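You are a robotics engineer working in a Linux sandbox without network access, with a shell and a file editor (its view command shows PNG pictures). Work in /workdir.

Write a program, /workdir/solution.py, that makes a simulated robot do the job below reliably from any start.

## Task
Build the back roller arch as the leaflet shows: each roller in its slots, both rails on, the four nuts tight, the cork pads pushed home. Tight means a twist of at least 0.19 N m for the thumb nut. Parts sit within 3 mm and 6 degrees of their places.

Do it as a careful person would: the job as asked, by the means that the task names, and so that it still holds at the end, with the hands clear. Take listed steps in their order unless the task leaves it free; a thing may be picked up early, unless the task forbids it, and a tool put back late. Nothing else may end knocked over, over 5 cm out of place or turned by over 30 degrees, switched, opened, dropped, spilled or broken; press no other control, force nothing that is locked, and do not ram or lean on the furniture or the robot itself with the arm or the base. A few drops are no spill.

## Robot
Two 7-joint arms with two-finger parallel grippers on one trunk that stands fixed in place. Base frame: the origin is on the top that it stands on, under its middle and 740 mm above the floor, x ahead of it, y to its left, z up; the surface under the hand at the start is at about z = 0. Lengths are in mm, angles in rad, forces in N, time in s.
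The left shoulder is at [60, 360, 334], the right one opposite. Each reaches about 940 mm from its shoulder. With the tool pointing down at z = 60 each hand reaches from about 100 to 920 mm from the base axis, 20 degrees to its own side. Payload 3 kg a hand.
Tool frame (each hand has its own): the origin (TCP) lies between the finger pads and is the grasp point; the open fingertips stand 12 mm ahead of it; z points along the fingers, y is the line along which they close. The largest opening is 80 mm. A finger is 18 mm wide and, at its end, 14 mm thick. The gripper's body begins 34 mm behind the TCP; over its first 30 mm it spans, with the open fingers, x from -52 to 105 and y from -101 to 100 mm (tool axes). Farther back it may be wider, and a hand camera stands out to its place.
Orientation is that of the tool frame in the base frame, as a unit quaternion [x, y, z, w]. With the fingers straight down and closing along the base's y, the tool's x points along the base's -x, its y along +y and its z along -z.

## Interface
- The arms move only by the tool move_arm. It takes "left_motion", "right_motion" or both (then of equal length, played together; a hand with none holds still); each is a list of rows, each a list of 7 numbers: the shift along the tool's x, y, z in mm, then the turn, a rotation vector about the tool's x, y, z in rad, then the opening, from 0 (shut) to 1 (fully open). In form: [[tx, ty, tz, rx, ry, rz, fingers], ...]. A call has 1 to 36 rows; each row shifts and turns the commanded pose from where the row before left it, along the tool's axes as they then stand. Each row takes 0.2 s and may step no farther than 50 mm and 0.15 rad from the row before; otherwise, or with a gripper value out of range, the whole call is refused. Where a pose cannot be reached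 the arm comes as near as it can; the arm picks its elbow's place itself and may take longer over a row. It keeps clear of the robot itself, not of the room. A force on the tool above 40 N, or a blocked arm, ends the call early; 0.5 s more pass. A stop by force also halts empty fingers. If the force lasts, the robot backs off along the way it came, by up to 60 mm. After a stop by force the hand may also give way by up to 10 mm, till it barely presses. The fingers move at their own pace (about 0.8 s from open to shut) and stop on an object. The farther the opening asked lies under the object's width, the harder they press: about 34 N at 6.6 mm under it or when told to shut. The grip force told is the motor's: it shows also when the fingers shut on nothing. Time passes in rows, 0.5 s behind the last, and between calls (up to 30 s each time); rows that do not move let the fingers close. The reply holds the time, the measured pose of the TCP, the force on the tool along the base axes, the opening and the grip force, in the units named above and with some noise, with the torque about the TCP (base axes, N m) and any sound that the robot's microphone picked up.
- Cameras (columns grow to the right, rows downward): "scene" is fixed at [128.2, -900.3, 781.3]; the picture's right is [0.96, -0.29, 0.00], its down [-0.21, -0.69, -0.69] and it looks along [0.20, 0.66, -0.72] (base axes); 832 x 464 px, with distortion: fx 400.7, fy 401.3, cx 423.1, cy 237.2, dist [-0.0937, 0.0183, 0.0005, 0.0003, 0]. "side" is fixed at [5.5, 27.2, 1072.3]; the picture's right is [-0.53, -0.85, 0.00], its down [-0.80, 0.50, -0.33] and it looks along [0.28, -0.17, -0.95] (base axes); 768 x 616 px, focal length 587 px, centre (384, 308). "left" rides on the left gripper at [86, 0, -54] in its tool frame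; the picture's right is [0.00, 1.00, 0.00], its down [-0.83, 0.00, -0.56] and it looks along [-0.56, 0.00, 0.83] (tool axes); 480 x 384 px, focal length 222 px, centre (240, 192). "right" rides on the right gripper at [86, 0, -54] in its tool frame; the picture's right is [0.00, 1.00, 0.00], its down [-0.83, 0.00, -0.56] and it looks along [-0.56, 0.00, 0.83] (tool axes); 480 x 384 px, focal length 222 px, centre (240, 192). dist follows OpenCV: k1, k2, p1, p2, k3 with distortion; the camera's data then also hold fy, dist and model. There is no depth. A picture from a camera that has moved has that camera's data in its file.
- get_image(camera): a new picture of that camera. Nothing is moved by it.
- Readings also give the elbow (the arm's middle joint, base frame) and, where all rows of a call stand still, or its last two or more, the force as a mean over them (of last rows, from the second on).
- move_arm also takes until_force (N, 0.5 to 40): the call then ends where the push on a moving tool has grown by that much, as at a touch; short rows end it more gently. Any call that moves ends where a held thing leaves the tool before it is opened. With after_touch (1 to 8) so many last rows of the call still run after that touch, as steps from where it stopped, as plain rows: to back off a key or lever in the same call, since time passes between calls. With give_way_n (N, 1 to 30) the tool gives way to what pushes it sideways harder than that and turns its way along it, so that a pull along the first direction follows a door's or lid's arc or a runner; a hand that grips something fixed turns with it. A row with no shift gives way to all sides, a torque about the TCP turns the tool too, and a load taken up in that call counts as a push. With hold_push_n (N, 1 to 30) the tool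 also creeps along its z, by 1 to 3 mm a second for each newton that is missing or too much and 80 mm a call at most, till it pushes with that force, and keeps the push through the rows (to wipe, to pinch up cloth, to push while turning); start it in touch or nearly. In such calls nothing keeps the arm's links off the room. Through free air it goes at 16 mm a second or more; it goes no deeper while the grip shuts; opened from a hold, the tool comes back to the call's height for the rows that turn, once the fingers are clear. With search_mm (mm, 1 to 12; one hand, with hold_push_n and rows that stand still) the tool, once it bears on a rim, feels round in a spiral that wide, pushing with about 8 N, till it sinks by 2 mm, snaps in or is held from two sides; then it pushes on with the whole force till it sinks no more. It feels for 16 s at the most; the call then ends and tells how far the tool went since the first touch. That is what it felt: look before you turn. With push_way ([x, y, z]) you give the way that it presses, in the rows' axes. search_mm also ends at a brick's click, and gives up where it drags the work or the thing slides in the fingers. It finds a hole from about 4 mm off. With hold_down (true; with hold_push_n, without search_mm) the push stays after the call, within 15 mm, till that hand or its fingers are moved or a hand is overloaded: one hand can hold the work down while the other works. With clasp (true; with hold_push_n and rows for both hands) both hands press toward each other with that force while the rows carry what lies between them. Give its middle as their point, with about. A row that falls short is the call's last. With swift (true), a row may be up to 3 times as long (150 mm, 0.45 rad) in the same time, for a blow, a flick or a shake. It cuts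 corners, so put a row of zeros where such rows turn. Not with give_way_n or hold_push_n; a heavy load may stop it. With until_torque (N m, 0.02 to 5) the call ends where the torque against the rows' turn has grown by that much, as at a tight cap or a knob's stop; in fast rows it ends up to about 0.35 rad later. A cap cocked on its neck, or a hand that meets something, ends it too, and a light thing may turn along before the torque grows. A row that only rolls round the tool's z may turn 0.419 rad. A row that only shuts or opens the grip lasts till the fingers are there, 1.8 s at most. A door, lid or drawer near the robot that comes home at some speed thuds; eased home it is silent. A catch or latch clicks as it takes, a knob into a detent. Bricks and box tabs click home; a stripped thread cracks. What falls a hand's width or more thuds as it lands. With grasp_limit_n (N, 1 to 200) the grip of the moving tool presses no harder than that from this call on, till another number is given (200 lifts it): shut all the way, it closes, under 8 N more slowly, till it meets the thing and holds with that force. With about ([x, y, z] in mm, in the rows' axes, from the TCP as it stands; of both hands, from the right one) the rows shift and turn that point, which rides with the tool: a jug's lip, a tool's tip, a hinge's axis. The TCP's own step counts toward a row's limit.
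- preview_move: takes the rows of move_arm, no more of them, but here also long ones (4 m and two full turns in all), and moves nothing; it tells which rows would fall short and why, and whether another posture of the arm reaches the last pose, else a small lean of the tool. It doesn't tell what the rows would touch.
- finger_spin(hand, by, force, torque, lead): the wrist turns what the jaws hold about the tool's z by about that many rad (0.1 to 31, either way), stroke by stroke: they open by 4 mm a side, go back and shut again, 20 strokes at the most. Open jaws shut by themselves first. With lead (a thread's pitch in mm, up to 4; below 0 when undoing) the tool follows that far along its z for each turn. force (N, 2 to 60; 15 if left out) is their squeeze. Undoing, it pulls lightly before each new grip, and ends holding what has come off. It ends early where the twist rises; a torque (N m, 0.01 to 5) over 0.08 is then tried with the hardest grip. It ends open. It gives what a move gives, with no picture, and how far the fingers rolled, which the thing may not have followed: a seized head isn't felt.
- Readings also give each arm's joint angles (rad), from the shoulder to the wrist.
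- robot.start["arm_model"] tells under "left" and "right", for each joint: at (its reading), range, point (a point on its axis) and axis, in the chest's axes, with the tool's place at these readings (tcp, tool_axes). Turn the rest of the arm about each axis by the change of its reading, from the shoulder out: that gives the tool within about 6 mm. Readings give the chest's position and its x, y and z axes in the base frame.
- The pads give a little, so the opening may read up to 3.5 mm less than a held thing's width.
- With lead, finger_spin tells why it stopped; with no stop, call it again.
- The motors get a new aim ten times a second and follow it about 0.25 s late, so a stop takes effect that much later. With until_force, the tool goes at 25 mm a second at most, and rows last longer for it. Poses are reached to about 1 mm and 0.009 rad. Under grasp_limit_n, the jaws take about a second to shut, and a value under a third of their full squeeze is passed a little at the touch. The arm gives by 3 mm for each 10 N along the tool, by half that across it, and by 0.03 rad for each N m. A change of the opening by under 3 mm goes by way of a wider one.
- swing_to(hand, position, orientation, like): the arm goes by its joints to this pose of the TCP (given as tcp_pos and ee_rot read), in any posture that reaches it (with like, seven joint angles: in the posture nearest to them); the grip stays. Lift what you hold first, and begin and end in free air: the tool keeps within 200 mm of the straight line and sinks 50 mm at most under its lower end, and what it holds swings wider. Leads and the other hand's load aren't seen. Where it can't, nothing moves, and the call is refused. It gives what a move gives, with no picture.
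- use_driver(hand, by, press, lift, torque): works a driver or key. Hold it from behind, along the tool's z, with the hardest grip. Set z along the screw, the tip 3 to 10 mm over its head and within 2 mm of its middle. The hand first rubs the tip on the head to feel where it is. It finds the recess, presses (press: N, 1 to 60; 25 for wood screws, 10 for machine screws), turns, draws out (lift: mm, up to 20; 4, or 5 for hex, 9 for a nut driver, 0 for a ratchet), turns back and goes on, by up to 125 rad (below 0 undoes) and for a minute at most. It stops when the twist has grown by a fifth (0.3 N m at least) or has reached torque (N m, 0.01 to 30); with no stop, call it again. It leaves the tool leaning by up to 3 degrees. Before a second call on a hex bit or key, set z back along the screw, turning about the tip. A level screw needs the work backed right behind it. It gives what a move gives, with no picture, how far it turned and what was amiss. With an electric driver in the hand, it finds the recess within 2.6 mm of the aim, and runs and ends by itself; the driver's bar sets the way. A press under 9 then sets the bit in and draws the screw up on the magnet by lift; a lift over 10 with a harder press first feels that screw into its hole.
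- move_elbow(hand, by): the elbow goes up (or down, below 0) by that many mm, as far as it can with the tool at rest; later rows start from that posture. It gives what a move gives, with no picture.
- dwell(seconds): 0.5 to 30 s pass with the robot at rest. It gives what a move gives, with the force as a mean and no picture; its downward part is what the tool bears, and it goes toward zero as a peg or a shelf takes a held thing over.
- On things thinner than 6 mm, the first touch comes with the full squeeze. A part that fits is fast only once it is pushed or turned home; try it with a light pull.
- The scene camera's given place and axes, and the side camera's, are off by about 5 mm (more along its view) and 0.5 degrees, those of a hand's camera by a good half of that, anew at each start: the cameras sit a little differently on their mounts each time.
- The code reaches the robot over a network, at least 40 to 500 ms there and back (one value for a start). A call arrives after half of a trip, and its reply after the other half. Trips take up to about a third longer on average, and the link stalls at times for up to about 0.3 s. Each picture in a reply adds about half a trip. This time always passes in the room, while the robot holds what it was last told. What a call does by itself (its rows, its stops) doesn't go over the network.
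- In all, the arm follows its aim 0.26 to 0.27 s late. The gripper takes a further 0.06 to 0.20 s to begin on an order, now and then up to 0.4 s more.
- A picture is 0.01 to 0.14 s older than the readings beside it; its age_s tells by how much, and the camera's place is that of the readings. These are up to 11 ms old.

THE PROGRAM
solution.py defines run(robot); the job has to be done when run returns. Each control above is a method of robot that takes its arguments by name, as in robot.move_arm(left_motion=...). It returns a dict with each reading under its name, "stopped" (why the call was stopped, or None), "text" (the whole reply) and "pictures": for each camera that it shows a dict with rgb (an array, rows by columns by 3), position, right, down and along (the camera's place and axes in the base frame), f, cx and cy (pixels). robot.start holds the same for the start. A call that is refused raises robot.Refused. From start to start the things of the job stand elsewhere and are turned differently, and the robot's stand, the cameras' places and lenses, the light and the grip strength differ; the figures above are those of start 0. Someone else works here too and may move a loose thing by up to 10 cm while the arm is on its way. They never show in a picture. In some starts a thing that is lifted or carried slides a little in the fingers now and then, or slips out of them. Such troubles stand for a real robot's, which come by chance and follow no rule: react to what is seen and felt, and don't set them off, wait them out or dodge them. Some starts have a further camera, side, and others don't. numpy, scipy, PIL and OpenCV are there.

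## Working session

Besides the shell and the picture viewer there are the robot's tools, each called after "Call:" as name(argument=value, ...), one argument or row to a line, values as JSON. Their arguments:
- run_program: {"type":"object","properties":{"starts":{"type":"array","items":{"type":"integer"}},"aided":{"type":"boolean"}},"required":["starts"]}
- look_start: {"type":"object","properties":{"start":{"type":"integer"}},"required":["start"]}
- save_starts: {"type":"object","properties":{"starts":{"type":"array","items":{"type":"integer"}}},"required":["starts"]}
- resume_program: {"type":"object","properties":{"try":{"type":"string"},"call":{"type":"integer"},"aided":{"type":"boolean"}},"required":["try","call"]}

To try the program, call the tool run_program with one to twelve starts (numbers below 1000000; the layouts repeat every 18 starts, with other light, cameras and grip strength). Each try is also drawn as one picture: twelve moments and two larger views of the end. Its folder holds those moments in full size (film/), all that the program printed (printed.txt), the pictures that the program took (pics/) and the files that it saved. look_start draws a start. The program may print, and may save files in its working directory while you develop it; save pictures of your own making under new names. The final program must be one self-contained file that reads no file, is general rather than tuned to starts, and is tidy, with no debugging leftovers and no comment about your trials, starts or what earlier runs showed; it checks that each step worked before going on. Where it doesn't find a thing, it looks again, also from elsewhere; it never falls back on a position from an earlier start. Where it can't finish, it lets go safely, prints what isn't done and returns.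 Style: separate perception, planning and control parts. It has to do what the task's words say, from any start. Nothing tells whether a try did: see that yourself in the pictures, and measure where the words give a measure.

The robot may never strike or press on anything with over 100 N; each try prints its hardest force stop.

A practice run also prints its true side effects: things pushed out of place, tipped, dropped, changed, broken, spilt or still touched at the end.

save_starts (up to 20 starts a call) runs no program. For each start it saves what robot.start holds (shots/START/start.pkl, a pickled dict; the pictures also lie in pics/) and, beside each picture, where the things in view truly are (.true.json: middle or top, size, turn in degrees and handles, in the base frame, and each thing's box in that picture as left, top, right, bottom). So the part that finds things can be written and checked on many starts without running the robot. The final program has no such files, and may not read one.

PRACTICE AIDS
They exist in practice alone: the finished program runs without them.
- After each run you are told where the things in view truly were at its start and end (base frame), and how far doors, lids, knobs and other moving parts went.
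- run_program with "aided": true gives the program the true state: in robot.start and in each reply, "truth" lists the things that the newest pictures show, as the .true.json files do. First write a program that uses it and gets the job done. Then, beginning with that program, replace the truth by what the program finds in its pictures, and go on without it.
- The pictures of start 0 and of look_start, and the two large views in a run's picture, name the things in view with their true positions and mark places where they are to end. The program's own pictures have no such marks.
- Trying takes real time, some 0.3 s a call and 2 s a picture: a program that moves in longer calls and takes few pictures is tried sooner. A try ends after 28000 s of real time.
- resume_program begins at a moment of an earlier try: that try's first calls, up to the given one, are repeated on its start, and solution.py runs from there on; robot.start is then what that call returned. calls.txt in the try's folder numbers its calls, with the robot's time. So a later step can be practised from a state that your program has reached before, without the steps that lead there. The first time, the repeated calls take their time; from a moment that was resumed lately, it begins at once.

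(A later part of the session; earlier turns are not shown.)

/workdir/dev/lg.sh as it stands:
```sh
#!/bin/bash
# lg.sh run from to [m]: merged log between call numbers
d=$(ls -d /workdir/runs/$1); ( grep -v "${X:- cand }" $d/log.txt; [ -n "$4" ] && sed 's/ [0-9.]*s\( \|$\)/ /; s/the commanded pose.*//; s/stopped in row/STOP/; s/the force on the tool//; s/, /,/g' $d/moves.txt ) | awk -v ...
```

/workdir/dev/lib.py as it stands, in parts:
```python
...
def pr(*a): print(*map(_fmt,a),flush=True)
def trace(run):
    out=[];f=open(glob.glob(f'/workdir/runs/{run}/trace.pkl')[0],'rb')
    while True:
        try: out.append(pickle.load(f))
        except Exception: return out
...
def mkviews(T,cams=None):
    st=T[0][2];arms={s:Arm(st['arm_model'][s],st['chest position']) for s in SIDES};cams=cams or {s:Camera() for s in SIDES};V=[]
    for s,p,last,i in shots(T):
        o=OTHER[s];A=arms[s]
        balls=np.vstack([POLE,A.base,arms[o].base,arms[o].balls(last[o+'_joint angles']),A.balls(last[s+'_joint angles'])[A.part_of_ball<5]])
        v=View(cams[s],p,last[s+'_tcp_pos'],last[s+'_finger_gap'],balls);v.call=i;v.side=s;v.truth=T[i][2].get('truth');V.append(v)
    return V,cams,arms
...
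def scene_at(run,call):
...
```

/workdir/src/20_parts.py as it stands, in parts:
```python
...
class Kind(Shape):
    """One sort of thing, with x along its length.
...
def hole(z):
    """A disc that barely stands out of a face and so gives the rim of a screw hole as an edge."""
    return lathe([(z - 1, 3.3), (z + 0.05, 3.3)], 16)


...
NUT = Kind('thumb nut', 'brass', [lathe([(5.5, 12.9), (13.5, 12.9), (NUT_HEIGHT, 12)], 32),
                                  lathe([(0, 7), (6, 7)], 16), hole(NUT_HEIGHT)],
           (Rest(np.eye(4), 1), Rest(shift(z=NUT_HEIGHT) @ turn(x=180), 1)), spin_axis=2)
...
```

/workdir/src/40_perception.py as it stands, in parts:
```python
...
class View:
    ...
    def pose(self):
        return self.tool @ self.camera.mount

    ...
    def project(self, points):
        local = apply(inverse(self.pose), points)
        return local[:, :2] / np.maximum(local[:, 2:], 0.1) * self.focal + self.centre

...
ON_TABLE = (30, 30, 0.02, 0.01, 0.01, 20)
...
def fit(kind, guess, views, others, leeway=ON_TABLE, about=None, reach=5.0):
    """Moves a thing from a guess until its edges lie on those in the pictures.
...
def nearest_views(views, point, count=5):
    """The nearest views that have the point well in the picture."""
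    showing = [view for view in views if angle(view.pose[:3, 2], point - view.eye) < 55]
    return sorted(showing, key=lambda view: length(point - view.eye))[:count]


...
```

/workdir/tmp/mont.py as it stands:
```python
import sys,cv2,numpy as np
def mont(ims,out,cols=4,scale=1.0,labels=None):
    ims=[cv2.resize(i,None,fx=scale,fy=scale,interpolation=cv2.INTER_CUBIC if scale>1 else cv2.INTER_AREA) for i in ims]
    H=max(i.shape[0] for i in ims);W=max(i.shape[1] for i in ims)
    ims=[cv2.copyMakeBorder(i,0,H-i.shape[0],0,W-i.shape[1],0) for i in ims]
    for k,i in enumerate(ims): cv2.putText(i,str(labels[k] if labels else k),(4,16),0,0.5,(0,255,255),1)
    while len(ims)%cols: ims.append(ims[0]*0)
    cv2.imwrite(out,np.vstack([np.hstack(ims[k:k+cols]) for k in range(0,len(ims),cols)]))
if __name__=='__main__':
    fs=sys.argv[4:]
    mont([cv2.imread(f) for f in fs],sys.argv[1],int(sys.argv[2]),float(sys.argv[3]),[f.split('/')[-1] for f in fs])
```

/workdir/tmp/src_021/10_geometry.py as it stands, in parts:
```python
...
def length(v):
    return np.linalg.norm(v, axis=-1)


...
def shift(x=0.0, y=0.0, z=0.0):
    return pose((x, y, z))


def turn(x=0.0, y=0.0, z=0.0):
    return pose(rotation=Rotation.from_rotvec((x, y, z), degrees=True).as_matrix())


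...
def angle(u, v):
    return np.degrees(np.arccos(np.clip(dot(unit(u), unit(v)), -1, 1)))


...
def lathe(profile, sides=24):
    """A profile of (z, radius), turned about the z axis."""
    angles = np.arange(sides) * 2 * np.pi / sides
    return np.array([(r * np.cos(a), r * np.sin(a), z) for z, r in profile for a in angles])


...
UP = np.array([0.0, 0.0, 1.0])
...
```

```bash
cd /workdir; for s in 91 94 81 82; do echo == $s; grep -n "SETBACK" runs/026_start$s/log.txt | cut -c1-100 | head -8; done; cat dev/lib.py | head -80
```

```text
== 91
131:333 #185 SETBACK a smooth roller slipped out of the fingers
244:1342 #723 SETBACK a thumb nut slipped out of the fingers
277:1441 #781 SETBACK a thumb nut could not be gripped
318:1526 #830 SETBACK something has been moved
322:1538 #837 SETBACK no way was found to fetch a thumb nut
369:1621 #879 SETBACK a thumb nut was not found
394:1733 #945 SETBACK a thumb nut could not be gripped
405:1780 #971 SETBACK a thumb nut could not be gripped
== 94
176:458 #295 SETBACK the frame or the part in the fingers has shifted
182:474 #309 SETBACK a rail would not go onto its seat
220:582 #398 SETBACK a thumb nut would not go onto its seat
259:1047 #638 SETBACK a thumb nut slipped out of the fingers
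265:1054 #644 SETBACK no way was found to fetch a thumb nut
273:1091 #671 SETBACK no way was found to fetch a thumb nut
281:1135 #699 SETBACK no way was found to fetch a thumb nut
289:1176 #726 SETBACK no way was found to fetch a thumb nut
== 81
85:165 #82 SETBACK something has been moved
224:997 #488 SETBACK something has been moved
235:1026 #504 SETBACK a thumb nut slipped out of the fingers
262:1099 #546 SETBACK a thumb nut does not sit right
282:1120 #559 SETBACK no way was found to fetch a thumb nut
312:1403 #670 SETBACK a thumb nut does not sit right
316:1460 #700 SETBACK a thumb nut could not be lifted
326:1489 #715 SETBACK no way was found to fetch a thumb nut
== 82
86:164 #88 SETBACK a ridged roller slipped out of the fingers
217:579 #308 SETBACK a smooth roller slipped out of the fingers
285:991 #525 SETBACK a thumb nut slipped out of the fingers
314:1080 #583 SETBACK a thumb nut would not go onto its seat
338:1141 #624 SETBACK a thumb nut would not go onto its seat
346:1155 #631 SETBACK a thumb nut would not go onto its seat
362:1244 #680 SETBACK a thumb nut could not be gripped
404:1720 #884 SETBACK no way was found to fetch a thumb nut
import os
os.environ['OMP_NUM_THREADS']='1';os.environ['OPENBLAS_NUM_THREADS']='1'
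import glob,sys,pickle,time,json
sys.path.insert(0,'/workdir/tmp')
from mont import mont
for _f in sorted(glob.glob('/workdir/src/*.py')): exec(compile(open(_f).read(),_f,'exec'))
np.set_printoptions(precision=2,suppress=True,linewidth=170)
VERBOSE=[False]
def _fmt(a):
    if isinstance(a, np.ndarray) and a.shape == (4, 4):
        return '<%.1f %.1f %.1f|%.1f %.1f %.1f>' % (*a[:3, 3], *Rotation.from_matrix(a[:3, :3] @ (DOWN[:3, :3] if a[2, 2] < -0.2 else np.eye(3))).as_euler('ZYX', degrees=True))
    if isinstance(a, Body): return a.kind.name + _fmt(a.pose)
    if isinstance(a, (float, np.floating)): return '%.2f' % a
    if isinstance(a, (list, tuple)): return '[' + ' '.join(map(_fmt, a)) + ']'
    return str(a)
def note(*a):
    if VERBOSE[0]: print(*map(_fmt,a))
exec(open('/workdir/dev/trace.py').read().split('_TK =')[1].split('def note_plan')[0].join(['_TK =','']))
def pr(*a): print(*map(_fmt,a),flush=True)
def trace(run):
    out=[];f=open(glob.glob(f'/workdir/runs/{run}/trace.pkl')[0],'rb')
    while True:
        try: out.append(pickle.load(f))
        except Exception: return out
OTHER=dict(left='right',right='left')
TRUEKIND={'arch frame':FRAME,'smooth roller':SMOOTH,'ridged roller':RIDGED,'ball roller':BALL,'curved rail':RAIL,'cork pad':PAD,'thumb nut':NUT}
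def truebody(t):
    k=TRUEKIND[t['name']];T=turn(z=t['yaw']+(90 if k in ROLLERS or k is PAD else 0));T[:3,3]=t['centre']-k.middle
    return Body(k,T)
def truths(T):
    d={}
    for n,k,r in T:
        if isinstance(r,dict):
            for t in r.get('truth',[]):
                if t['name'] in TRUEKIND: d[t['name'],tuple(np.round(np.array(t['centre'])/1))]=truebody(t)
    return list(d.values())
def shots(T):
    out=[];last=T[0][2]
    for i,(n,k,r) in enumerate(T):
        if n=='get_image' and k['camera'] in SIDES:
            p=dict(r['pictures'][k['camera']]);p['rgb']=cv2.imdecode(p['rgb'],1);out.append((k['camera'],p,last,i))
        elif isinstance(r,dict) and 'left_tcp_pos' in r: last=r
    return out
SURVEYS=sorted([d.split('/')[-1] for d in glob.glob('/workdir/runs/009*')+glob.glob('/workdir/runs/01[01]_*')],key=lambda s:int(s.split('start')[1])%18)
def mkviews(T,cams=None):
    st=T[0][2];arms={s:Arm(st['arm_model'][s],st['chest position']) for s in SIDES};cams=cams or {s:Camera() for s in SIDES};V=[]
    for s,p,last,i in shots(T):
        o=OTHER[s];A=arms[s]
        balls=np.vstack([POLE,A.base,arms[o].base,arms[o].balls(last[o+'_joint angles']),A.balls(last[s+'_joint angles'])[A.part_of_ball<5]])
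        v=View(cams[s],p,last[s+'_tcp_pos'],last[s+'_finger_gap'],balls);v.call=i;v.side=s;v.truth=T[i][2].get('truth');V.append(v)
    return V,cams,arms
def overlay(v,bodies,sc=2):
    im=cv2.resize(v.image[...,::-1].astype(np.uint8),None,fx=sc,fy=sc,interpolation=cv2.INTER_CUBIC)
    for b in bodies:
        some=outline(b,v,[o for o in bodies if o is not b])
        if len(some)<1: continue
        m=match_edges(b,v,some,1.5)
        for q,d,w in zip(v.project(m.points),m.offsets,m.weights):
            cv2.circle(im,tuple((((q+.5)*sc-.5)*16).round().astype(int)),8,(0,255,0) if w>0.2 and abs(d)<0.6 else (0,0,255),-1,16,4)
    return im
cv2.setNumThreads(1)
KIND={k.name:k for k in (FRAME,*ROLLERS,RAIL,NUT,PAD,*RACKS,LEAFLET)}
def loadscene(i):
    B,room,arms=pickle.load(open(f'/workdir/tmp/scene{i}.pkl','rb'));S=Scene();S.bodies=[Body(KIND[n],p) for n,p in B];S.frame=S.bodies[0];S.room=room;vars(room).pop('cloud',None);vars(room).setdefault('beyond',room.grid[...,0]>735)
    return S,arms
def topview(S,sc=0.33,extra=()):
    r=S.room;im=np.zeros(r.heights.shape+(3,),np.uint8);im[r.bare]=(90,60,40)
    col=cv2.applyColorMap(np.uint8(np.clip(r.heights,0,255)),cv2.COLORMAP_JET);im[r.heights>0]=col[r.heights>0]
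    im=cv2.resize(im,None,fx=6*sc,fy=6*sc,interpolation=cv2.INTER_NEAREST)
    for P,c in [(b.cloud,(255,255,255)) for b in S.bodies]+[(e,(0,255,0)) for e in extra]:
        q=np.clip(((P[:,:2]-r.grid[0,0]+3)*sc).astype(int),0,np.array(im.shape[:2])-1);im[q[:,0],q[:,1]]=c
    return np.ascontiguousarray(im[::-1,::-1])
def scene_at(run,call):
    f=open(glob.glob(f'/workdir/runs/{run}/scenes.pkl')[0],'rb');room=Room.__new__(Room);vars(room).update(pickle.load(f));last=None
    while True:
        try: x=pickle.load(f)
        except Exception: break
        if x[0]<=call or last is None: last=x
    S=Scene();S.room=room;vars(room).setdefault('beyond',room.grid[...,0]>735)
    for n,p,s in last[1]:
```

```bash
cd /workdir; echo == 91; W=190 dev/lg.sh 026_start91 712 760 m | head -60
```

```text
== 91
#712 swing l 0 <536.6 408.6 455.2|-46.0 -25.6 7.5> F [0.0,0.2,-0.1] M [-0.03,0.0,0.01] gap 40.6 
#713 swing l 0 <122.1 -34.9 240.5|-134.4 -33.9 -0.0> F [-0.1,0.5,-0.2] M [0.02,0.04,-0.02] gap 40.6 
#714 swing l 0 <161.5 -283.3 76.9|-134.3 -33.7 -0.2> F [0.7,0.1,0.3] M [-0.03,0.0,0.01] gap 40.6 
#715 move_ l 1 <161.4 -283.2 76.8|-134.3 -33.7 -0.2> F [-0.3,0.0,0.4] M [-0.01,-0.01,0.01] gap 40.6 
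#716 fit nut<157.7 -288.8 0.0|0.6> [1.19 0.13] sup 0.55 col None spr 0.63 ERR [-0.3 -0.8 -0.5]
#717 move_ l 2 <162.9 -282.5 62.3|-134.4 -33.7 -0.2> F [0.2,0.0,0.0] M [-0.01,-0.02,0.0] gap 40.6 
#718 move_ l 5 <163.1 -282.9 37.1|-134.3 -33.7 -0.2> F [-0.6,-0.5,-0.6] M [0.02,0.01,-0.02] gap 40.6 
#719 move_ l 5 <162.9 -284.2 16.2|-134.3 -33.7 -0.2> F [-0.4,0.4,0.1] M [0.01,0.01,0.0] gap 40.6 
#720 move_ l 1 <162.9 -284.1 16.1|-134.3 -34.1 -0.1> F [0.7,0.0,0.2] M [0.02,0.01,-0.02] gap 24.7 
#721 move_ l 10 <163.3 -285.1 66.0|-134.3 -34.1 -0.1> F [0.6,-0.1,0.1] M [0.05,0.02,-0.01] gap 0.0 STOP 10 (left hand): the held thing left the tool; 
#722 move_ l 4 <163.3 -285.1 65.9|-134.3 -34.1 -0.1> F [0.5,-0.4,-0.8] M [-0.01,0.02,0.01] gap 0.0 
#723 move_ l 3 <163.3 -285.1 65.9|-134.3 -34.1 -0.1> F [0.0,0.8,0.6] M [0.01,-0.03,-0.03] gap 0.0 
#723 lost nut<158.1 -289.8 49.8|0.7>
#723 SETBACK a nut slipped out of the fingers
#724 swing l 0 <93.4 -163.1 125.1|-134.3 -33.9 -0.0> F [-0.4,-0.3,-0.1] M [0.03,0.01,0.0] gap 0.0 
#725 swing l 0 <219.1 -254.6 171.0|-149.8 -16.0 -0.2> F [-0.1,-0.7,-0.1] M [0.01,0.0,-0.01] gap 0.0 
#726 move_ l 1 <219.3 -254.6 170.9|-149.7 -15.9 -0.1> F [0.0,-0.2,0.1] M [0.01,0.01,0.02] gap 0.0 
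#728 swing l 0 <371.1 -305.5 286.7|-178.9 15.5 41.5> F [-1.3,0.1,0.4] M [-0.02,0.04,0.01] gap 0.0 
#729 swing l 0 <158.1 -233.7 175.8|89.6 23.9 -0.2> F [-0.4,-0.2,-0.5] M [0.04,0.01,0.02] gap 0.0 
#730 move_ l 1 <158.1 -233.9 175.8|90.0 23.9 0.1> F [0.4,-0.2,-0.3] M [0.01,-0.02,-0.01] gap 0.0 
#732 swing l 0 <350.8 -266.7 180.5|-128.1 -11.1 18.4> F [0.6,0.4,-0.5] M [0.0,0.0,0.0] gap 0.0 
#733 swing l 0 <213.4 -289.3 255.8|-0.1 24.1 0.1> F [0.4,-0.7,-0.3] M [0.0,0.02,0.0] gap 0.0 
#734 move_ l 1 <213.5 -289.4 255.8|-0.2 24.1 0.1> F [-0.8,-0.8,-0.5] M [0.04,0.01,0.02] gap 0.0 
#736 swing l 0 <216.9 -264.3 287.9|-90.0 -16.1 0.2> F [0.5,0.1,0.1] M [0.03,0.02,-0.02] gap 0.0 
#737 swing l 0 <158.3 -167.8 231.6|-90.3 -16.2 0.1> F [0.2,0.2,-0.2] M [0.02,-0.01,0.01] gap 0.0 
#738 move_ l 1 <158.4 -168.0 231.6|-90.0 -16.1 0.0> F [0.2,0.3,0.2] M [0.0,0.02,0.0] gap 0.0 
#740 swing l 0 <310.0 -64.7 282.8|-76.2 -6.0 1.4> F [-0.3,-0.5,0.4] M [-0.04,0.0,0.0] gap 0.0 
#741 swing l 0 <403.9 400.0 255.7|-30.1 23.8 -0.2> F [0.1,0.4,-0.3] M [-0.02,0.05,-0.01] gap 0.0 
#742 move_ l 1 <403.8 400.0 255.7|-30.1 23.9 -0.1> F [-0.1,0.0,0.0] M [-0.04,-0.03,0.01] gap 0.0 
#744 swing l 0 <404.4 181.7 261.1|-30.0 14.3 0.5> F [0.8,-0.6,-0.8] M [0.05,-0.02,-0.02] gap 0.0 
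#745 move_ l 1 <404.2 182.8 261.3|-29.7 14.1 0.1> F [-0.3,-0.7,-0.1] M [0.02,-0.01,-0.01] gap 0.0 
#747 swing l 0 <404.3 -58.6 261.8|-30.3 13.9 0.0> F [-0.8,-0.5,0.4] M [-0.03,-0.05,-0.01] gap 0.0 
#748 move_ l 1 <405.0 -57.6 261.6|-30.2 14.1 -0.1> F [0.9,0.1,-0.1] M [-0.01,-0.03,0.0] gap 0.0 
#750 swing l 0 <214.6 -79.8 256.0|-30.2 24.1 -0.2> F [1.0,0.4,-0.7] M [0.02,0.02,0.02] gap 0.0 
#751 move_ l 1 <213.8 -80.4 255.7|-30.2 24.1 -0.2> F [1.4,0.2,-0.6] M [-0.02,-0.02,-0.02] gap 0.0 
#753 swing l 0 <437.5 70.0 319.3|-7.3 17.2 -1.8> F [-0.6,0.0,0.2] M [0.04,0.0,0.03] gap 0.0 
#754 swing l 0 <499.9 585.1 397.7|36.9 7.0 -6.5> F [0.8,1.0,0.6] M [0.0,-0.01,-0.03] gap 0.0 
#755 swing l 0 <317.4 786.5 263.3|59.4 5.7 -8.6> F [0.8,0.3,0.7] M [-0.02,0.01,-0.04] gap 0.0 
#756 swing r 0 <213.2 -760.4 255.8|-30.0 23.9 0.3> F [-0.1,0.3,0.0] M [-0.02,0.0,-0.03] gap 34.4 
#757 move_ r 1 <213.4 -760.4 255.8|-30.1 23.8 0.2> F [-0.2,-0.2,-0.7] M [-0.02,0.0,-0.01] gap 34.4 
#759 swing r 0 <406.8 -792.1 261.1|0.3 14.1 0.3> F [0.0,0.3,-0.8] M [0.0,0.03,0.0] gap 34.4 
#760 move_ r 1 <406.1 -792.4 261.5|0.0 14.0 0.1> F [0.6,0.6,-0.2] M [0.01,-0.03,0.0] gap 34.4 
```

```bash
cd /workdir; echo == 94; W=190 dev/lg.sh 026_start94 626 646 m | head -50; sed -n 80,120p dev/lib.py; cat dev/pics.py
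```

```text
== 94
#626 swing l 0 <147.8 -98.7 284.1|-136.5 11.7 -12.5> F [0.0,-0.3,0.5] M [0.01,0.01,0.0] gap 39.6 
#627 swing l 0 <150.4 -90.1 73.9|0.2 0.1 0.1> F [-0.2,-0.9,-0.3] M [0.0,-0.01,-0.02] gap 39.6 
#628 move_ l 1 <150.2 -89.9 73.8|0.1 0.1 0.1> F [0.4,0.0,-0.6] M [-0.01,-0.02,0.01] gap 39.6 
#629 fit nut<149.9 -90.3 -0.0|1.7> [0.35 1.73] sup 0.57 s 0.16 ERR [-0.1 -0.3 -0.5]
#630 move_ l 2 <150.2 -90.7 59.0|0.1 0.1 0.1> F [0.9,0.1,0.3] M [0.0,-0.04,0.02] gap 39.6 
#631 move_ l 6 <150.6 -90.9 33.0|0.1 0.1 0.1> F [0.3,0.5,0.8] M [0.03,0.03,-0.01] gap 39.6 
#632 move_ l 6 <149.5 -90.4 12.8|0.1 0.1 0.1> F [0.1,-0.8,0.5] M [0.0,0.0,0.02] gap 39.6 
#633 move_ l 1 <149.5 -90.4 12.7|0.1 0.1 0.1> F [0.3,0.0,-0.5] M [0.0,0.01,0.02] gap 24.9 
#634 move_ l 10 <150.3 -90.6 64.1|0.1 0.1 0.1> F [-0.4,0.2,0.0] M [-0.01,-0.04,0.01] gap 24.9 
#635 move_ l 1 <150.2 -90.6 64.2|0.1 0.1 0.1> F [0.0,-0.1,0.3] M [-0.01,0.02,-0.01] gap 24.9 
#636 swing l 0 <179.5 -141.2 131.7|-68.8 -0.2 0.1> F [0.1,-0.3,-0.4] M [0.0,-0.02,0.01] gap 24.9 
#637 swing l 0 <218.3 -203.3 147.2|-165.1 0.1 0.0> F [-0.4,1.1,-0.2] M [0.01,0.01,0.01] gap 0.1 heard: thud stopped (left hand): the held thing left the tool; 
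#638 move_ l 3 <217.6 -203.2 147.1|-165.2 0.1 -0.1> F [0.2,-0.1,-0.4] M [-0.03,-0.03,0.0] gap 0.1 
#638 lost nut<218.0 -203.4 134.5|-165.2 -0.0 -0.1>
#638 SETBACK a nut slipped out of the fingers
#639 swing l 0 <230.7 -196.6 184.9|-149.6 2.1 0.1> F [-0.1,0.3,0.2] M [0.0,-0.01,0.0] gap 0.1 
#640 move_ l 1 <230.6 -196.5 184.5|-149.8 2.1 -0.0> F [0.4,-0.3,-0.2] M [-0.02,0.05,-0.03] gap 0.1 
#642 swing l 0 <266.0 -231.6 176.0|-29.9 24.1 0.0> F [-0.1,-0.4,-0.1] M [0.01,0.01,0.0] gap 0.1 
#643 move_ l 1 <266.1 -231.5 176.0|-30.0 24.0 -0.1> F [0.1,0.3,0.3] M [0.03,-0.01,0.01] gap 0.1 
#644 found nut<190.1 -123.1 15.0|178.7> 0.54 0.18 ERR [ 0.1 -0.1 -0.5] yaw 0.0 tilt 180
#644 SETBACK no way was found to fetch a nut
#645 swing l 0 <449.0 -42.3 264.6|-21.5 20.2 5.1> F [-0.5,-0.4,-0.2] M [0.04,0.01,0.02] gap 0.1 
#646 swing l 0 <336.8 529.7 256.6|0.0 23.8 -0.3> F [-0.8,0.7,0.6] M [0.0,-0.01,0.01] gap 0.1 
    for n,p,s in last[1]:
        b=Body(KIND[n],p);S.bodies.append(b)
        if s is not None: b.seat=[q for q in STEPS[b.kind] if np.allclose(q,s)][0]
    S.frame=S.bodies[0]
    for s,(m,t) in last[2].items(): S.cameras[s].mount,S.cameras[s].tints=m,list(t)
    return S
def armsof(T):
    st=T[0][2];return {s:Arm(st['arm_model'][s],st['chest position']) for s in SIDES}
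def state_at(T,call):
    last=T[0][2]
    for n,k,r in T[:call+1]:
        if isinstance(r,dict) and 'left_tcp_pos' in r: last=r
    return last
from lib import *
T=trace(sys.argv[1]);cs=[int(a) for a in sys.argv[2:]];sh=shots(T);ims=[];lab=[]
for c in cs:
    s,p,l,i=min(sh,key=lambda x:abs(x[3]-c));ims.append(p['rgb'][...,::-1].copy());lab.append(s[0]+str(i))
mont(ims,'/workdir/tmp/m.png',min(3,len(ims)) if len(ims)!=4 else 2,1.0 if len(ims)>2 else 1.4,lab)
```

```bash
cd /workdir; echo == 81; W=170 dev/lg.sh 026_start81 497 504 m | head -20;  W=170 dev/lg.sh 026_start81 505 720  | head -70
```

```text
== 81
#497 fit nut<419.5 -434.4 -0.0|2.9> [0.07 0.58] sup 0.56 s 0.18 ERR [ 0.5 -0.4 -0.5]
#498 move_ r 2 <419.3 -433.9 58.7|3.7 -0.1 -0.0> F [-0.4,0.1,-0.5] M [-0.01,-0.01,0.01] gap 39.9 
#499 move_ r 6 <419.5 -434.7 31.8|3.7> F [-0.9,0.2,0.0] M [0.0,0.02,0.04] gap 39.9 
#500 move_ r 6 <420.6 -434.4 12.8|3.7 -0.1 -0.0> F [-0.4,0.1,0.9] M [0.01,-0.02,-0.02] gap 39.9 
#501 move_ r 1 <420.6 -434.4 12.7|3.7 -0.1 -0.0> F [-0.1,0.1,0.9] M [0.0,0.01,0.02] gap 24.7 
#502 move_ r 11 <419.7 -434.6 63.0|3.7 -0.1 -0.0> F [-0.3,-0.3,-0.1] M [0.0,-0.01,-0.01] gap 0.0 
#503 move_ r 1 <419.8 -434.7 62.9|3.7 -0.1 -0.0> F [-0.9,-0.6,0.0] M [0.0,0.0,-0.03] gap 0.0 STOP 1 (right hand): the held thing left the tool; 
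#504 move_ r 3 <419.8 -434.7 63.0|3.7 -0.1 -0.0> F [-0.2,-1.1,-0.1] M [0.01,0.0,0.01] gap 0.0 
#504 lost nut<418.7 -434.7 50.2|3.5>
#504 SETBACK a nut slipped out of the fingers
#510 found nut<420.6 -440.7 0.0|-0.4> 0.36 0.22 ERR [ 0.6 -0.7 -3.5] yaw 0.0 tilt 45
#510 PLAN nut<420.6 -440.7 0.0|-0.4> right <420.6 -440.7 13.5|-0.4> -> [166. 66.] <428.7 -325.3 59.5|-90.3> 1.82
#515 fit nut<422.5 -440.9 0.0|-0.7> [1.91 0.27] sup 0.25 s 0.27 ERR [ 2.5 -0.9 -3.5] yaw 0.0 tilt 45
#525 nudged 0.32 0.41
#525 fit nut<429.5 -326.4 146.9|-89.9 -1.1 -0.1> [0.22 0.94] sup 0.32 s 0.39 ERR [-0.5 -2.2 -3.6] yaw 0.0 tilt 49
#525 fit frame<363.5 -159.4 -0.0|-90.3> [0.46 0.02] sup 0.54 s 0.59 ERR [-0.4 -0.4 1.5]
#528 nudged 0.34 0.44
#528 fit nut<427.9 -326.4 58.1|-90.4 2.5 0.1> [5.59 2.40] sup 0.44 s 0.39 ERR [-1.1 -2.7 -9.4] yaw 0.0 tilt 49
#528 fit frame<363.5 -159.7 -0.0|-90.3> [0.29 0.03] sup 0.63 s 0.78 ERR [-0.5 -0.7 1.5]
#530 lowered [8.09] False
#533 screwed 0.00 [-4.00 0.00] False False 35.4
#537 fit frame<363.2 -159.6 -0.0|-90.4> [0.28 0.02] sup 0.62 s 0.15 ERR [-0.8 -0.6 1.5]
#537 nudged 0.03 0.07
#537 fit nut<428.3 -325.9 33.7|-90.4 -0.1 -0.3> [3.31 0.29] sup 0.14 s 1.95 ERR [23.3 1.1 3.2] yaw 0.0 tilt 153
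#537 seat error [inf inf]
#546 fit frame<362.8 -159.3 -0.0|-90.2> [0.47 0.19] sup 0.49 s 0.19 ERR [-1.2 -0.3 1.5]
#546 nudged 0.02 0.07
#546 fit nut<427.7 -325.4 35.1|-90.2 -0.1 0.4> [1.98 0.43] sup 0.13 s 0.69 ERR [22.6 1.6 4.6] yaw 0.0 tilt 153
#546 seat error [inf inf]
#546 lost nut<428.3 -325.5 37.0|-90.2>
#546 SETBACK a nut does not sit right
#559 found nut<587.5 -448.2 0.0|-0.6> 0.56 0.21 ERR [ 0.5 -0.2 -0.5]
#559 SETBACK no way was found to fetch a nut
#587 fit frame<363.5 -159.0 -0.0|-90.4> [0.79 0.21] sup 0.58 s 0.10 ERR [-0.5 0. 1.5]
#587 fit leaflet<519.3 -199.4 0.0|1.4> [0.55 0.05] sup 0.90 s 0.34 
#587 fit long rack<295.5 -489.3 0.0|-92.5> [1.03 0.40] sup 0.40 s 0.08 
#587 fit short rack<295.1 121.0 0.0|89.9> [0.45 0.06] sup 0.41 s 0.08 
#587 fit pad<609.5 165.8 -0.0|-16.1> [0.17 0.15] sup 0.80 s 0.31 ERR [ 0.5 -0.2 0.1]
#587 fit pad<522.8 75.4 0.0|1.5> [0.23 0.20] sup 0.84 s 0.23 ERR [-0.2 0.4 0.2] yaw -0.5 tilt 0
#587 fit nut<586.3 -448.1 -0.0|4.3> [0.36 5.11] sup 0.56 s 0.23 ERR [-0.7 -0.1 -0.5]
#587 fit nut<586.4 -448.1 0.0|-1.3> [1.12 0.73] sup 0.57 s 0.23 ERR [-0.6 -0.1 -0.5]
#587 PLAN nut<586.4 -448.1 0.0|-1.3> right <585.2 -459.5 16.0|-96.3 50.0 -0.0> -> aside <458.1 201.9 19.0|-45.0 50.0 -0.0> 21.89
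#592 fit nut<587.8 -448.3 0.0|-1.3> [1.44 0.00] sup 0.36 s 0.20 ERR [ 0.8 -0.3 -0.5]
#603 nudged 0.43 0.45
#603 fit nut<450.3 210.8 53.1|50.3 -0.2 0.6> [0.70 0.77] sup 0.43 s 1.21 ERR [0.4 0.7 0.6] yaw 0.0 tilt 2
#608 PLAN nut<450.0 210.0 0.0|0.0> left <450.0 210.0 13.5|105.0> -> [166. 66.] <428.4 -325.4 59.5|-90.4> 2.33
#615 fit nut<448.4 208.7 0.0|-0.1> [2.05 0.08] sup 0.73 s 0.15 ERR [-0.6 -0.3 -0.5]
#625 lost nut<586.3 -448.1 -0.0|4.3>
#625 nudged 0.08 0.93
#625 fit nut<428.7 -326.4 142.4|165.0 -0.3 0.1> [4.20 0.11] sup 0.93 s 0.29 ERR [-0.3 0.6 -0.1]
#625 fit frame<363.3 -159.2 -0.0|-90.3> [0.35 0.02] sup 0.68 s 0.58 ERR [-0.7 -0.2 1.5]
#628 fit nut<428.1 -324.9 63.4|164.4 0.2 0.4> [0.08 0.23] sup 0.89 s 0.29 ERR [ 0.1 0.1 -0. ]
#628 fit frame<363.3 -159.2 -0.0|-90.4> [0.08 0.03] sup 0.68 s 0.74 ERR [-0.6 -0.2 1.5]
#630 lowered [9.35] False
#654 screwed 4.00 [-2 2.80] True False 35.9
#658 fit frame<363.4 -158.5 -0.0|-90.5> [0.70 0.11] sup 0.70 s 0.32 ERR [0.4 0.5 1.5] yaw -0.5 tilt 0
#658 fit nut<427.8 -325.0 41.8|-90.5 -0.0 -0.1> [4.88 0.09] sup 0.79 s 1.14 ERR [-0.2 0. 0.4]
#658 seat error [4.88 0.09]
#670 fit frame<362.8 -158.8 -0.0|-90.4> [0.67 0.12] sup 0.55 s 0.18 ERR [-0.2 0.2 1.5]
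#670 nudged 0.51 0.52
#670 fit nut<427.2 -325.3 42.1|-90.4 -0.3 -0.4> [5.13 0.49] sup 0.51 s 0.54 ERR [-0.8 -0.3 0.6]
#670 seat error [5.13 0.49]
#670 SETBACK a nut does not sit right
#685 PLAN nut<427.2 -325.3 42.1|-90.4 -0.3 -0.4> left <427.2 -325.3 55.6|-90.4 -0.3 -0.4> -> [166. -66.] <295.8 -324.4 59.5|-90.4> 2.52
#691 fit nut<427.8 -324.8 42.1|-93.4 -0.3 -0.4> [0.85 3.07] sup 0.80 s 0.14 ERR [-0.1 0.2 0.6]
#700 lost nut<426.8 -324.7 42.1|-90.4 -0.3 -0.4>
#700 SETBACK a nut could not be lifted
#715 found nut<391.0 -280.5 15.0|-180.0> 0.59 0.66 ERR [-12. 35.5 -26.5] yaw 0.0 tilt 180
#715 SETBACK no way was found to fetch a nut
```

```bash
cd /workdir; echo == 82; W=170 dev/lg.sh 026_start82 519 525 m | head -20;  W=170 dev/lg.sh 026_start82 526 690  | head -60; grep -h "left the tool" runs/0[12]*/moves.txt | cut -c1-110 | tail -30
```

```text
== 82
#519 move_ r 2 <417.6 -374.6 59.6|100.9 0.2 0.0> F [0.3,0.1,0.2] M [0.02,0.06,-0.03] gap 40.0 
#520 move_ r 5 <417.5 -374.7 35.4|100.9 0.2 0.0> F [0.7,0.2,0.5] M [-0.01,0.05,-0.01] gap 40.0 
#521 move_ r 5 <418.8 -376.0 13.6|100.9 0.2 0.0> F [-0.3,-0.1,-0.9] M [0.02,0.01,0.01] gap 40.0 
#522 move_ r 1 <418.9 -376.0 13.7|100.9 0.2 0.0> F [0.9,0.7,-1.0] M [0.0,-0.01,-0.03] gap 25.1 
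#523 move_ r 11 <417.5 -375.8 58.2|100.9 0.2 0.0> F [0.6,-0.6,0.1] M [0.0,-0.05,0.0] gap 0.0 STOP 11 (right hand): the held thing left the tool; 
#524 move_ r 4 <417.6 -375.7 58.2|100.9 0.2 0.0> F [0.0,0.8,-0.1] M [-0.03,-0.03,-0.01] gap 0.0 
#525 move_ r 3 <417.6 -375.7 58.2|100.9 0.2 0.0> F [0.9,0.8,0.9] M [-0.02,0.02,0.01] gap 0.0 
#525 lost nut<416.5 -375.1 44.5|-4.1>
#525 SETBACK a nut slipped out of the fingers
#531 found nut<432.2 -377.6 -0.0|-6.3> 0.50 0.18 ERR [ 4.2 -1.6 -3.5] yaw 0.0 tilt 45
#531 PLAN nut<432.2 -377.6 -0.0|-6.3> right <432.2 -377.6 13.5|-6.3> -> [-166. -66.] <260.7 8.9 59.4|120.2> 1.81
#535 fit nut<432.2 -377.8 -0.0|-7.8> [0.24 1.49] sup 0.42 s 0.22 ERR [ 4.2 -1.8 -3.5] yaw 0.0 tilt 45
#545 nudged 0.51 0.55
#545 fit nut<261.6 8.6 144.6|119.7 4.8 0.1> [1.24 4.54] sup 0.51 s 0.28 ERR [-0.6 4.1 -3.9] yaw 0.0 tilt 45
#545 fit frame<326.8 -157.0 -0.0|-89.9> [0.33 0.04] sup 0.75 s 0.48 ERR [-0.2 -0. 1.4]
#548 nudged 0.57 0.57
#548 fit nut<261.4 7.4 64.7|120.1 4.4 0.1> [1.25 4.18] sup 0.57 s 0.29 ERR [-0.8 3.9 -3.8] yaw 0.0 tilt 45
#548 fit frame<327.2 -157.2 -0.0|-89.8> [0.46 0.05] sup 0.77 s 0.48 ERR [ 0.2 -0.2 1.4]
#550 lowered [11.28] False
#553 nudged 0.53 0.56
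#553 fit nut<261.3 8.4 59.7|120.1 4.2 0.1> [1.15 3.95] sup 0.53 s 0.29 ERR [-1. 3.9 -3.8] yaw 0.0 tilt 45
#553 fit frame<327.3 -156.9 -0.0|-89.8> [0.26 0.02] sup 0.81 s 0.49 ERR [0.3 0.1 1.4]
#555 lowered [11.28] False
#558 lowered [11.48] False
#561 lowered [11.38] True
#564 lowered [11.38] True
#567 lowered [11.58] True
#570 nudged 0.56 0.59
#570 fit nut<260.4 7.2 59.8|120.3 4.9 -0.1> [1.31 4.97] sup 0.56 s 0.28 ERR [-0.9 3.8 -3.7] yaw 0.0 tilt 45
#570 fit frame<327.0 -157.3 -0.0|-89.9> [0.52 0.09] sup 0.79 s 0.50 ERR [-0. -0.3 1.4]
#572 lowered [12.99] True
#575 lowered [11.39] True
#578 lowered [13.09] True
#581 lowered [11.29] True
#583 SETBACK a nut would not go onto its seat
#583 PLAN nut<258.5 9.5 48.2|120.3 -0.1 -0.1> right None -> [166. 66.] <394.3 -323.4 60.1|-89.8> 1.79
#586 nudged 0.57 0.59
#586 fit nut<393.0 -322.2 146.7|-89.8 2.5 -0.2> [0.96 2.50] sup 0.57 s 0.31 ERR [-1. -4.5 -2.7] yaw 0.0 tilt 51
#586 fit frame<326.6 -157.4 -0.0|-89.7> [0.41 0.24] sup 0.64 s 0.52 ERR [-0.4 -0.4 1.4]
#589 nudged 0.50 0.52
#589 fit nut<393.6 -323.6 65.0|-89.8 2.1 -0.1> [0.95 2.06] sup 0.50 s 0.32 ERR [-1.4 -3.9 -3.5] yaw 0.0 tilt 51
#589 fit frame<327.0 -156.8 -0.0|-89.8> [0.74 0.09] sup 0.79 s 0.70 ERR [-0. 0.3 1.4]
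#591 lowered [13.29] True
#594 nudged 0.50 0.50
#594 fit nut<394.3 -321.3 60.5|-89.8 -0.8 -0.2> [0.22 0.76] sup 0.50 s 0.33 ERR [-1.7 -4.2 -4. ] yaw 0.0 tilt 51
#594 fit frame<326.6 -157.2 -0.0|-89.7> [0.56 0.10] sup 0.73 s 0.74 ERR [-0.4 -0.2 1.4]
#596 lowered [12.99] True
#599 lowered [11.29] True
#602 lowered [13.09] True
#605 lowered [12.89] True
#608 lowered [12.49] True
#611 nudged 0.52 0.54
#611 fit nut<391.9 -322.5 60.1|-89.8 -1.1 -0.1> [0.27 1.06] sup 0.52 s 0.32 ERR [-1. -4.3 -4.4] yaw 0.0 tilt 51
#611 fit frame<326.8 -157.0 -0.0|-89.7> [0.31 0.07] sup 0.75 s 0.74 ERR [-0.2 0. 1.4]
#613 lowered [11.19] False
#616 lowered [13.09] True
#619 lowered [13.09] True
#622 lowered [12.99] True
#624 SETBACK a nut would not go onto its seat
#624 PLAN nut<392.0 -322.6 50.0|-89.8 0.0 -0.2> right None -> [166. 66.] <392.5 -322.7 60.1|105.4> 4.30
#627 nudged 0.57 0.59
#627 fit nut<394.0 -322.8 147.0|105.4 2.2 -0.0> [0.99 2.16] sup 0.57 s 0.30 ERR [-0.1 4.5 -3.4] yaw 0.0 tilt 51
#627 fit frame<327.8 -157.5 -0.0|-89.9> [1.14 0.16] sup 0.68 s 0.23 ERR [ 0.8 -0.5 1.4]
#630 nudged 0.46 0.63
#630 fit nut<395.2 -324.6 64.8|105.0 5.2 0.0> [1.81 5.20] sup 0.63 s 0.26 ERR [-0. 4. -2.7] yaw 0.0 tilt 51
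#630 fit frame<328.1 -157.4 -0.0|-90.0> [0.30 0.08] sup 0.73 s 0.33 ERR [ 1.1 -0.4 1.4]
#631 SETBACK a nut would not go onto its seat
#631 PLAN nut<395.2 -324.6 64.8|105.0 5.2 0.0> right None -> aside <450.3 61.1 15.9|0.1 -5.2 0.1> 7.03
#635 nudged 0.52 0.52
271 #164 move_ l 10 <294.8 64.0 61.5|179.8 0.1 8.3> F [0.9, 0.3, -0.2] M [-0.01, 0.01, 0.0] gap 0.0 1.0s stopp
797 #474 swing l 0 <197.9 395.2 235.8|-25.9 1.5 -61.3> F [-0.6, -0.6, -0.7] M [-0.03, 0.01, 0.0] gap 0.0 3.1s 
345 #198 move_ l 10 <302.1 -409.3 80.0|-178.5 0.0 7.9> F [0.0, -0.1, 0.5] M [0.0, -0.02, 0.0] gap 0.0 1.6s sto
740 #438 move_ r 11 <528.9 -588.3 102.8|30.4 0.1 0.1> F [1.3, -0.2, 0.9] M [0.0, 0.01, -0.01] gap 0.1 2.1s sto
179 #113 move_ l 11 <326.5 -16.3 54.2|-179.5 -0.1 -0.0> F [0.8, -0.6, -0.4] M [-0.01, 0.01, -0.02] gap 0.0 1.7
1029 #562 swing l 0 <488.5 -170.4 247.2|-73.3 -1.2 -1.0> F [-1.1, 1.2, 0.4] M [0.02, -0.02, 0.01] gap 0.0 1.5s
484 #295 move_ l 11 <186.3 -215.3 86.7|-81.7 0.1 -0.1> F [-0.1, 0.1, 0.0] M [-0.01, 0.03, 0.0] gap 0.0 1.6s st
1024 #503 move_ r 1 <419.8 -434.7 62.9|3.7 -0.1 -0.0> F [-0.9, -0.6, 0.0] M [0.0, 0.0, -0.03] gap 0.0 0.6s sto
163 #87 swing r 0 <347.9 29.8 159.4|0.6 -0.2 -5.0> F [0.4, -0.1, 0.2] M [-0.05, -0.02, 0.03] gap 0.0 1.7s stop
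576 #306 move_ l 11 <301.8 129.2 70.6|-2.7 -0.0 -0.2> F [0.8, 0.8, 0.6] M [0.01, -0.02, 0.0] gap 0.0 1.8s stop
988 #523 move_ r 11 <417.5 -375.8 58.2|100.9 0.2 0.0> F [0.6, -0.6, 0.1] M [0.0, -0.05, 0.0] gap 0.0 2.0s stop
333 #185 move_ r 3 <417.3 -547.0 189.6|64.6 -0.7 3.7> F [0.1, -0.1, -0.1] M [-0.02, -0.02, -0.03] gap 0.1 1.0s
1338 #721 move_ l 10 <163.3 -285.1 66.0|-134.3 -34.1 -0.1> F [0.6, -0.1, 0.1] M [0.05, 0.02, -0.01] gap 0.0 2.
1046 #637 swing l 0 <218.3 -203.3 147.2|-165.1 0.1 0.0> F [-0.4, 1.1, -0.2] M [0.01, 0.01, 0.01] gap 0.1 2.2s 
```

```bash
cd /workdir; cat dev/trace.py; cat dev/ed.py; cat > dev/t45.py <<'E'
from lib import *
ims=[];lab=[]
for run,lo,hi in (('026_start82',526,536),('026_start91',775,830),('026_start94',639,645),('026_start81',535,548)):
    T=trace(run);V,c,a=mkviews(T[:hi+1]);n=0
    for v in V:
        if lo<=v.call<=hi:
            for t in v.truth or []:
                if t['name']=='thumb nut' and t.get('tilt',0)>20 and n<4:
                    if n==0: print(t)
                    d=length(np.array(t['centre'])-v.eye)
                    if d>350: continue
                    p=v.project(np.array([t['centre']]))[0];r=222*28/d
                    if not(0<p[0]<480 and 0<p[1]<384): continue
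                    M=np.array([[100/r,0,100-p[0]*100/r],[0,100/r,100-p[1]*100/r]])
                    ims.append(cv2.warpAffine(v.image[...,::-1].astype(np.uint8),M,(200,200),flags=cv2.INTER_CUBIC));lab.append('%s %d d%d t%d'%(run[-2:],v.call,d,t['tilt']));n+=1
    del T,V
mont(ims,'/workdir/tmp/m.png',5,1.0,lab)
E
cd dev; python3 t45.py
```

```text
# ---- development wrapper (not part of the final program) ----
import pickle as _pickle, time as _time, traceback as _tb
np.set_printoptions(precision=2, suppress=True, linewidth=200)
_LOG = open('log.txt', 'w'); _NOW = [0.0, 0]
def _fmt(a):
    if isinstance(a, np.ndarray) and a.shape == (4, 4):
        return '<%.1f %.1f %.1f|%.1f %.1f %.1f>' % (*a[:3, 3], *Rotation.from_matrix(a[:3, :3] @ (DOWN[:3, :3] if a[2, 2] < -0.2 else np.eye(3))).as_euler('ZYX', degrees=True))
    if isinstance(a, Body): return a.kind.name + _fmt(a.pose)
    if isinstance(a, (float, np.floating)): return '%.2f' % a
    if isinstance(a, (list, tuple)): return '[' + ' '.join(map(_fmt, a)) + ']'
    return str(a)
def note(*a): print('%.0f #%d' % tuple(_NOW), *map(_fmt, a), file=_LOG, flush=True)
_TK = {'frame': 'arch frame', 'rail': 'curved rail'}
def versus(body, views):
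    ts = [t for v in views for t in (getattr(v, 'truth', None) or []) if t['name'] == _TK.get(body.kind.name, body.kind.name)]
    if not ts: return ''
    t = min(ts, key=lambda t: length(body.middle - t['centre']))
    dy = (heading(body.pose) - t['yaw'] + 45) % 90 - 45 if body.kind is not NUT else 0
    return 'ERR %s yaw %.1f tilt %s' % ((body.middle - t['centre']).round(1), dy, t.get('tilt'))
def note_plan(job, p):
    S = job.scene
    if not hasattr(note_plan, 'f'): note_plan.f = open('scenes.pkl', 'wb'); _pickle.dump({k: v for k, v in vars(S.room).items() if k != 'cloud'}, note_plan.f)
    _pickle.dump((_NOW[1], [(b.kind.name, b.pose, b.seat) for b in S.bodies], {s: (c.mount, c.tints) for s, c in S.cameras.items()}), note_plan.f); note_plan.f.flush()
    if p is None: return
    if isinstance(p, Shove): note('PLAN shove', p.body, p.start.side, p.start.tool, p.way, p.cost)
    else: note('PLAN', type(p).__name__, p.body, p.put.side, p.pick and p.pick.tool, '->', 'aside' if p.seat is None else p.seat[:2, 3], p.put.tool, p.cost)
class _Traced:
    def __init__(s, robot):
        s.r = robot; s.start = robot.start; s.Refused = robot.Refused; s.f = open('trace.pkl', 'wb'); s.c = open('moves.txt', 'w')
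        _pickle.dump(('start', {}, {k: v for k, v in robot.start.items() if k != 'pictures'}), s.f)
    def __getattr__(s, name):
        def call(**k):
            _NOW[1] += 1; t0 = _time.time()
            try: r = getattr(s.r, name)(**k)
            except s.r.Refused as e:
                _pickle.dump((name, k, str(e)), s.f); raise
            keep = dict(r)
            if name == 'get_image':
                for p in r['pictures'].values(): p['truth'] = r.get('truth')
                keep['pictures'] = {c: dict(p, rgb=cv2.imencode('.png', p['rgb'])[1]) for c, p in r['pictures'].items()}
            elif 't' in r:
                _NOW[0] = r['t']; h = k.get('hand') or ('left' if 'left_motion' in k else 'right')
                say = [l for l in r['text'].split('\n') if not l.startswith(('left_', 'right_', 'chest', 't:', 'left joints', 'right joints', 'stops so', 'truth'))]
                print('%.0f #%d' % tuple(_NOW), name[:5], h[0], len(k.get(h + '_motion', [])), _fmt(pose(r[h + '_tcp_pos'], Rotation.from_quat(r[h + '_ee_rot']).as_matrix())), 'F', r[h + '_force'], 'M', r[h + '_wrist_torque'], 'gap', r[h + '_finger_gap'], '%.1fs' % (_time.time() - t0), *[x[:130] for x in say], file=s.c, flush=True)
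            _pickle.dump((name, k, keep), s.f); s.f.flush()
            return r
        return call
_run = run
def run(robot):
    t0, c0 = _time.time(), _time.process_time()
    try: _run(_Traced(robot))
    except Exception:
        note(_tb.format_exc()); raise SystemExit('CRASH ' + _tb.format_exc()[-200:])
    finally: note('real', _time.time() - t0, 'cpu', _time.process_time() - c0)
import glob
def sub(f,a,b,n=1):
    f=glob.glob('/workdir/src/%s*'%f)[0];s=open(f).read(); assert s.count(a)>=1,(f,a)
    assert n==0 or s.count(a)==1,('many',f,a)
    open(f,'w').write(s.replace(a,b))
def block(f,start,end,new):
    """replace from start up to (not including) end; end None = to the file's end"""
    f=glob.glob('/workdir/src/%s*'%f)[0];s=open(f).read(); assert s.count(start)==1,(s.count(start),f,start)
    i=s.index(start);j=len(s) if end is None else s.index(end,i+1)
    open(f,'w').write(s[:i]+new+s[j:])
{'name': 'thumb nut', 'centre': [428.0, -376.0, 11.0], 'size': [26.0, 26.0, 15.0], 'yaw': -177.0, 'tilt': 45, 'foot_top_z': [-5.0, 27.0]}
{'name': 'thumb nut', 'centre': [152.0, -269.0, 13.0], 'size': [26.0, 26.0, 15.0], 'yaw': 8.0, 'tilt': 90, 'foot_top_z': [-2.0, 28.0]}
{'name': 'thumb nut', 'centre': [190.0, -123.0, 8.0], 'size': [26.0, 26.0, 15.0], 'yaw': -171.0, 'tilt': 180, 'foot_top_z': [0.0, 15.0]}
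{'name': 'thumb nut', 'centre': [405.0, -327.0, 38.0], 'size': [26.0, 26.0, 15.0], 'yaw': 48.0, 'tilt': 153, 'foot_top_z': [24.0, 53.0]}
```

View /workdir/tmp/m.png

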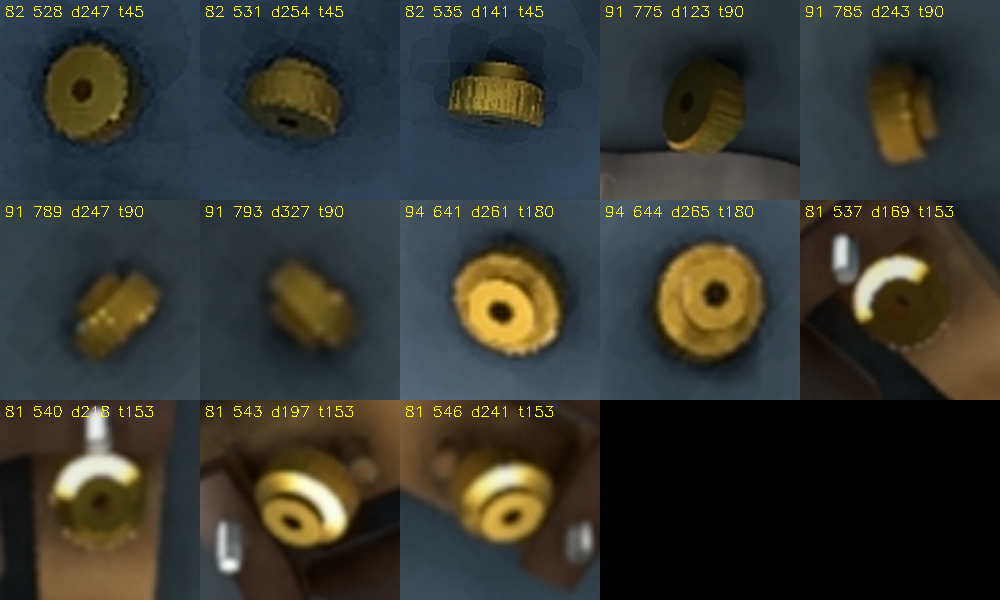

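```bash
cd /workdir; cp -r src tmp/src_026; cat >> dev/lib.py <<'E'
def views_of(run,lo,hi,call=None):
    S=scene_at(run,call or lo);T=trace(run)
    T=[(n,k,r) if n!='get_image' or lo<=i<=hi else ('skip',k,'') for i,(n,k,r) in enumerate(T[:hi+1])]
    V,c,arms=mkviews(T,S.cameras);return S,V,arms
E
cat > dev/t46.py <<'E'
from lib import *
cases=[]
for run,lo,hi in (('026_start82',526,536),('026_start91',783,830),('026_start94',639,645),('026_start81',535,548),('026_start81',505,515),('026_start94',628,630),('026_start81',495,498),('026_start82',515,519)):
    S,V,a=views_of(run,lo,hi)
    ts=[t for v in V for t in v.truth or [] if t['name']=='thumb nut']
    t=max(ts,key=lambda t:(t.get('tilt',0)>20,-length(np.array(t['centre'])-V[0].eye)));c=np.array(t['centre'])
    V=nearest_views(V,c,4);O=[b for b in S.bodies if b.kind is not NUT]
    best=max((fit(NUT,shift(*c)@turn(z=y)@turn(y=t['tilt'])@shift(z=-7.5),V,O,(10,10,10,20,20,20) if len(V)>1 else ON_TABLE) for y in range(0,360,30)),key=quality)
    pr(run,t['tilt'],len(V),best.support,best.colour,angle(best.body.pose[:3,2],UP),best.body.middle-c)
    cases.append((best.body.pose,V,O))
def model(rb,z0,z1,z2,rt,ru):
    return Kind('n','brass',[lathe([(z0,ru),(z1,12.9),(z2,12.9),(15,rt)],32),lathe([(0,rb),(6,rb)],16),hole(15),lathe([(-0.05,3.3),(1,3.3)],16)],spin_axis=2)
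for p in [(7,5.5,5.5,13.5,12,12.9),(7.5,5.5,5.5,13.5,12,12.9),(8,5.5,5.5,13.5,12,12.9),(7.5,5,5,13.5,12,12.9),(7.5,5,6,14,12,12),(7.5,4,5.5,14,12,8),(7.5,4.5,5.5,14,12,11),(7,5,6,14,12,12),(8,5,6,14,12,12),(7.5,5,6,14.5,12.4,12)]:
    K=model(*p);pr(p,np.array([fit(K,P,V,O,(10,10,10,20,20,20) if len(V)>1 else ON_TABLE).support for P,V,O in cases]))
E
cd dev; python3 t46.py
```

```text
026_start82 45 3 0.66 0.98 44.39 [ 0.09 -0.38 -0.62]
026_start91 90 4 0.55 0.94 91.55 [-0.08 -0.12  0.54]
026_start94 180 2 0.43 0.87 176.63 [-0.08 -0.22 -0.46]
026_start81 153 4 0.48 0.80 151.26 [0.17 0.72 0.49]
026_start81 45 3 0.66 0.87 47.69 [-0.22  0.11  0.33]
026_start94 0 1 0.64 0.95 0.00 [-0.4  -0.33  0.03]
026_start81 0 1 0.54 0.42 0.00 [ 0.07 -0.31  0.03]
026_start82 0 1 0.83 0.96 0.00 [-0.12  0.24  0.03]
[7 5.50 5.50 13.50 12 12.90] [0.64 0.46 0.53 0.46 0.67 0.6  0.55 0.83]
[7.50 5.50 5.50 13.50 12 12.90] [0.66 0.5  0.61 0.48 0.68 0.6  0.55 0.83]
[8 5.50 5.50 13.50 12 12.90] [0.68 0.53 0.71 0.52 0.67 0.6  0.55 0.83]
[7.50 5 5 13.50 12 12.90] [0.63 0.55 0.61 0.5  0.66 0.62 0.56 0.81]
[7.50 5 6 14 12 12] [0.72 0.54 0.58 0.43 0.64 0.64 0.51 0.85]
[7.50 4 5.50 14 12 8] [0.71 0.5  0.59 0.48 0.62 0.65 0.52 0.87]
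[7.50 4.50 5.50 14 12 11] [0.72 0.48 0.59 0.48 0.62 0.65 0.52 0.87]
[7 5 6 14 12 12] [0.65 0.55 0.45 0.34 0.63 0.64 0.51 0.85]
[8 5 6 14 12 12] [0.73 0.55 0.67 0.48 0.64 0.64 0.51 0.85]
[7.50 5 6 14.50 12.40 12] [0.66 0.52 0.55 0.38 0.62 0.68 0.53 0.88]
```

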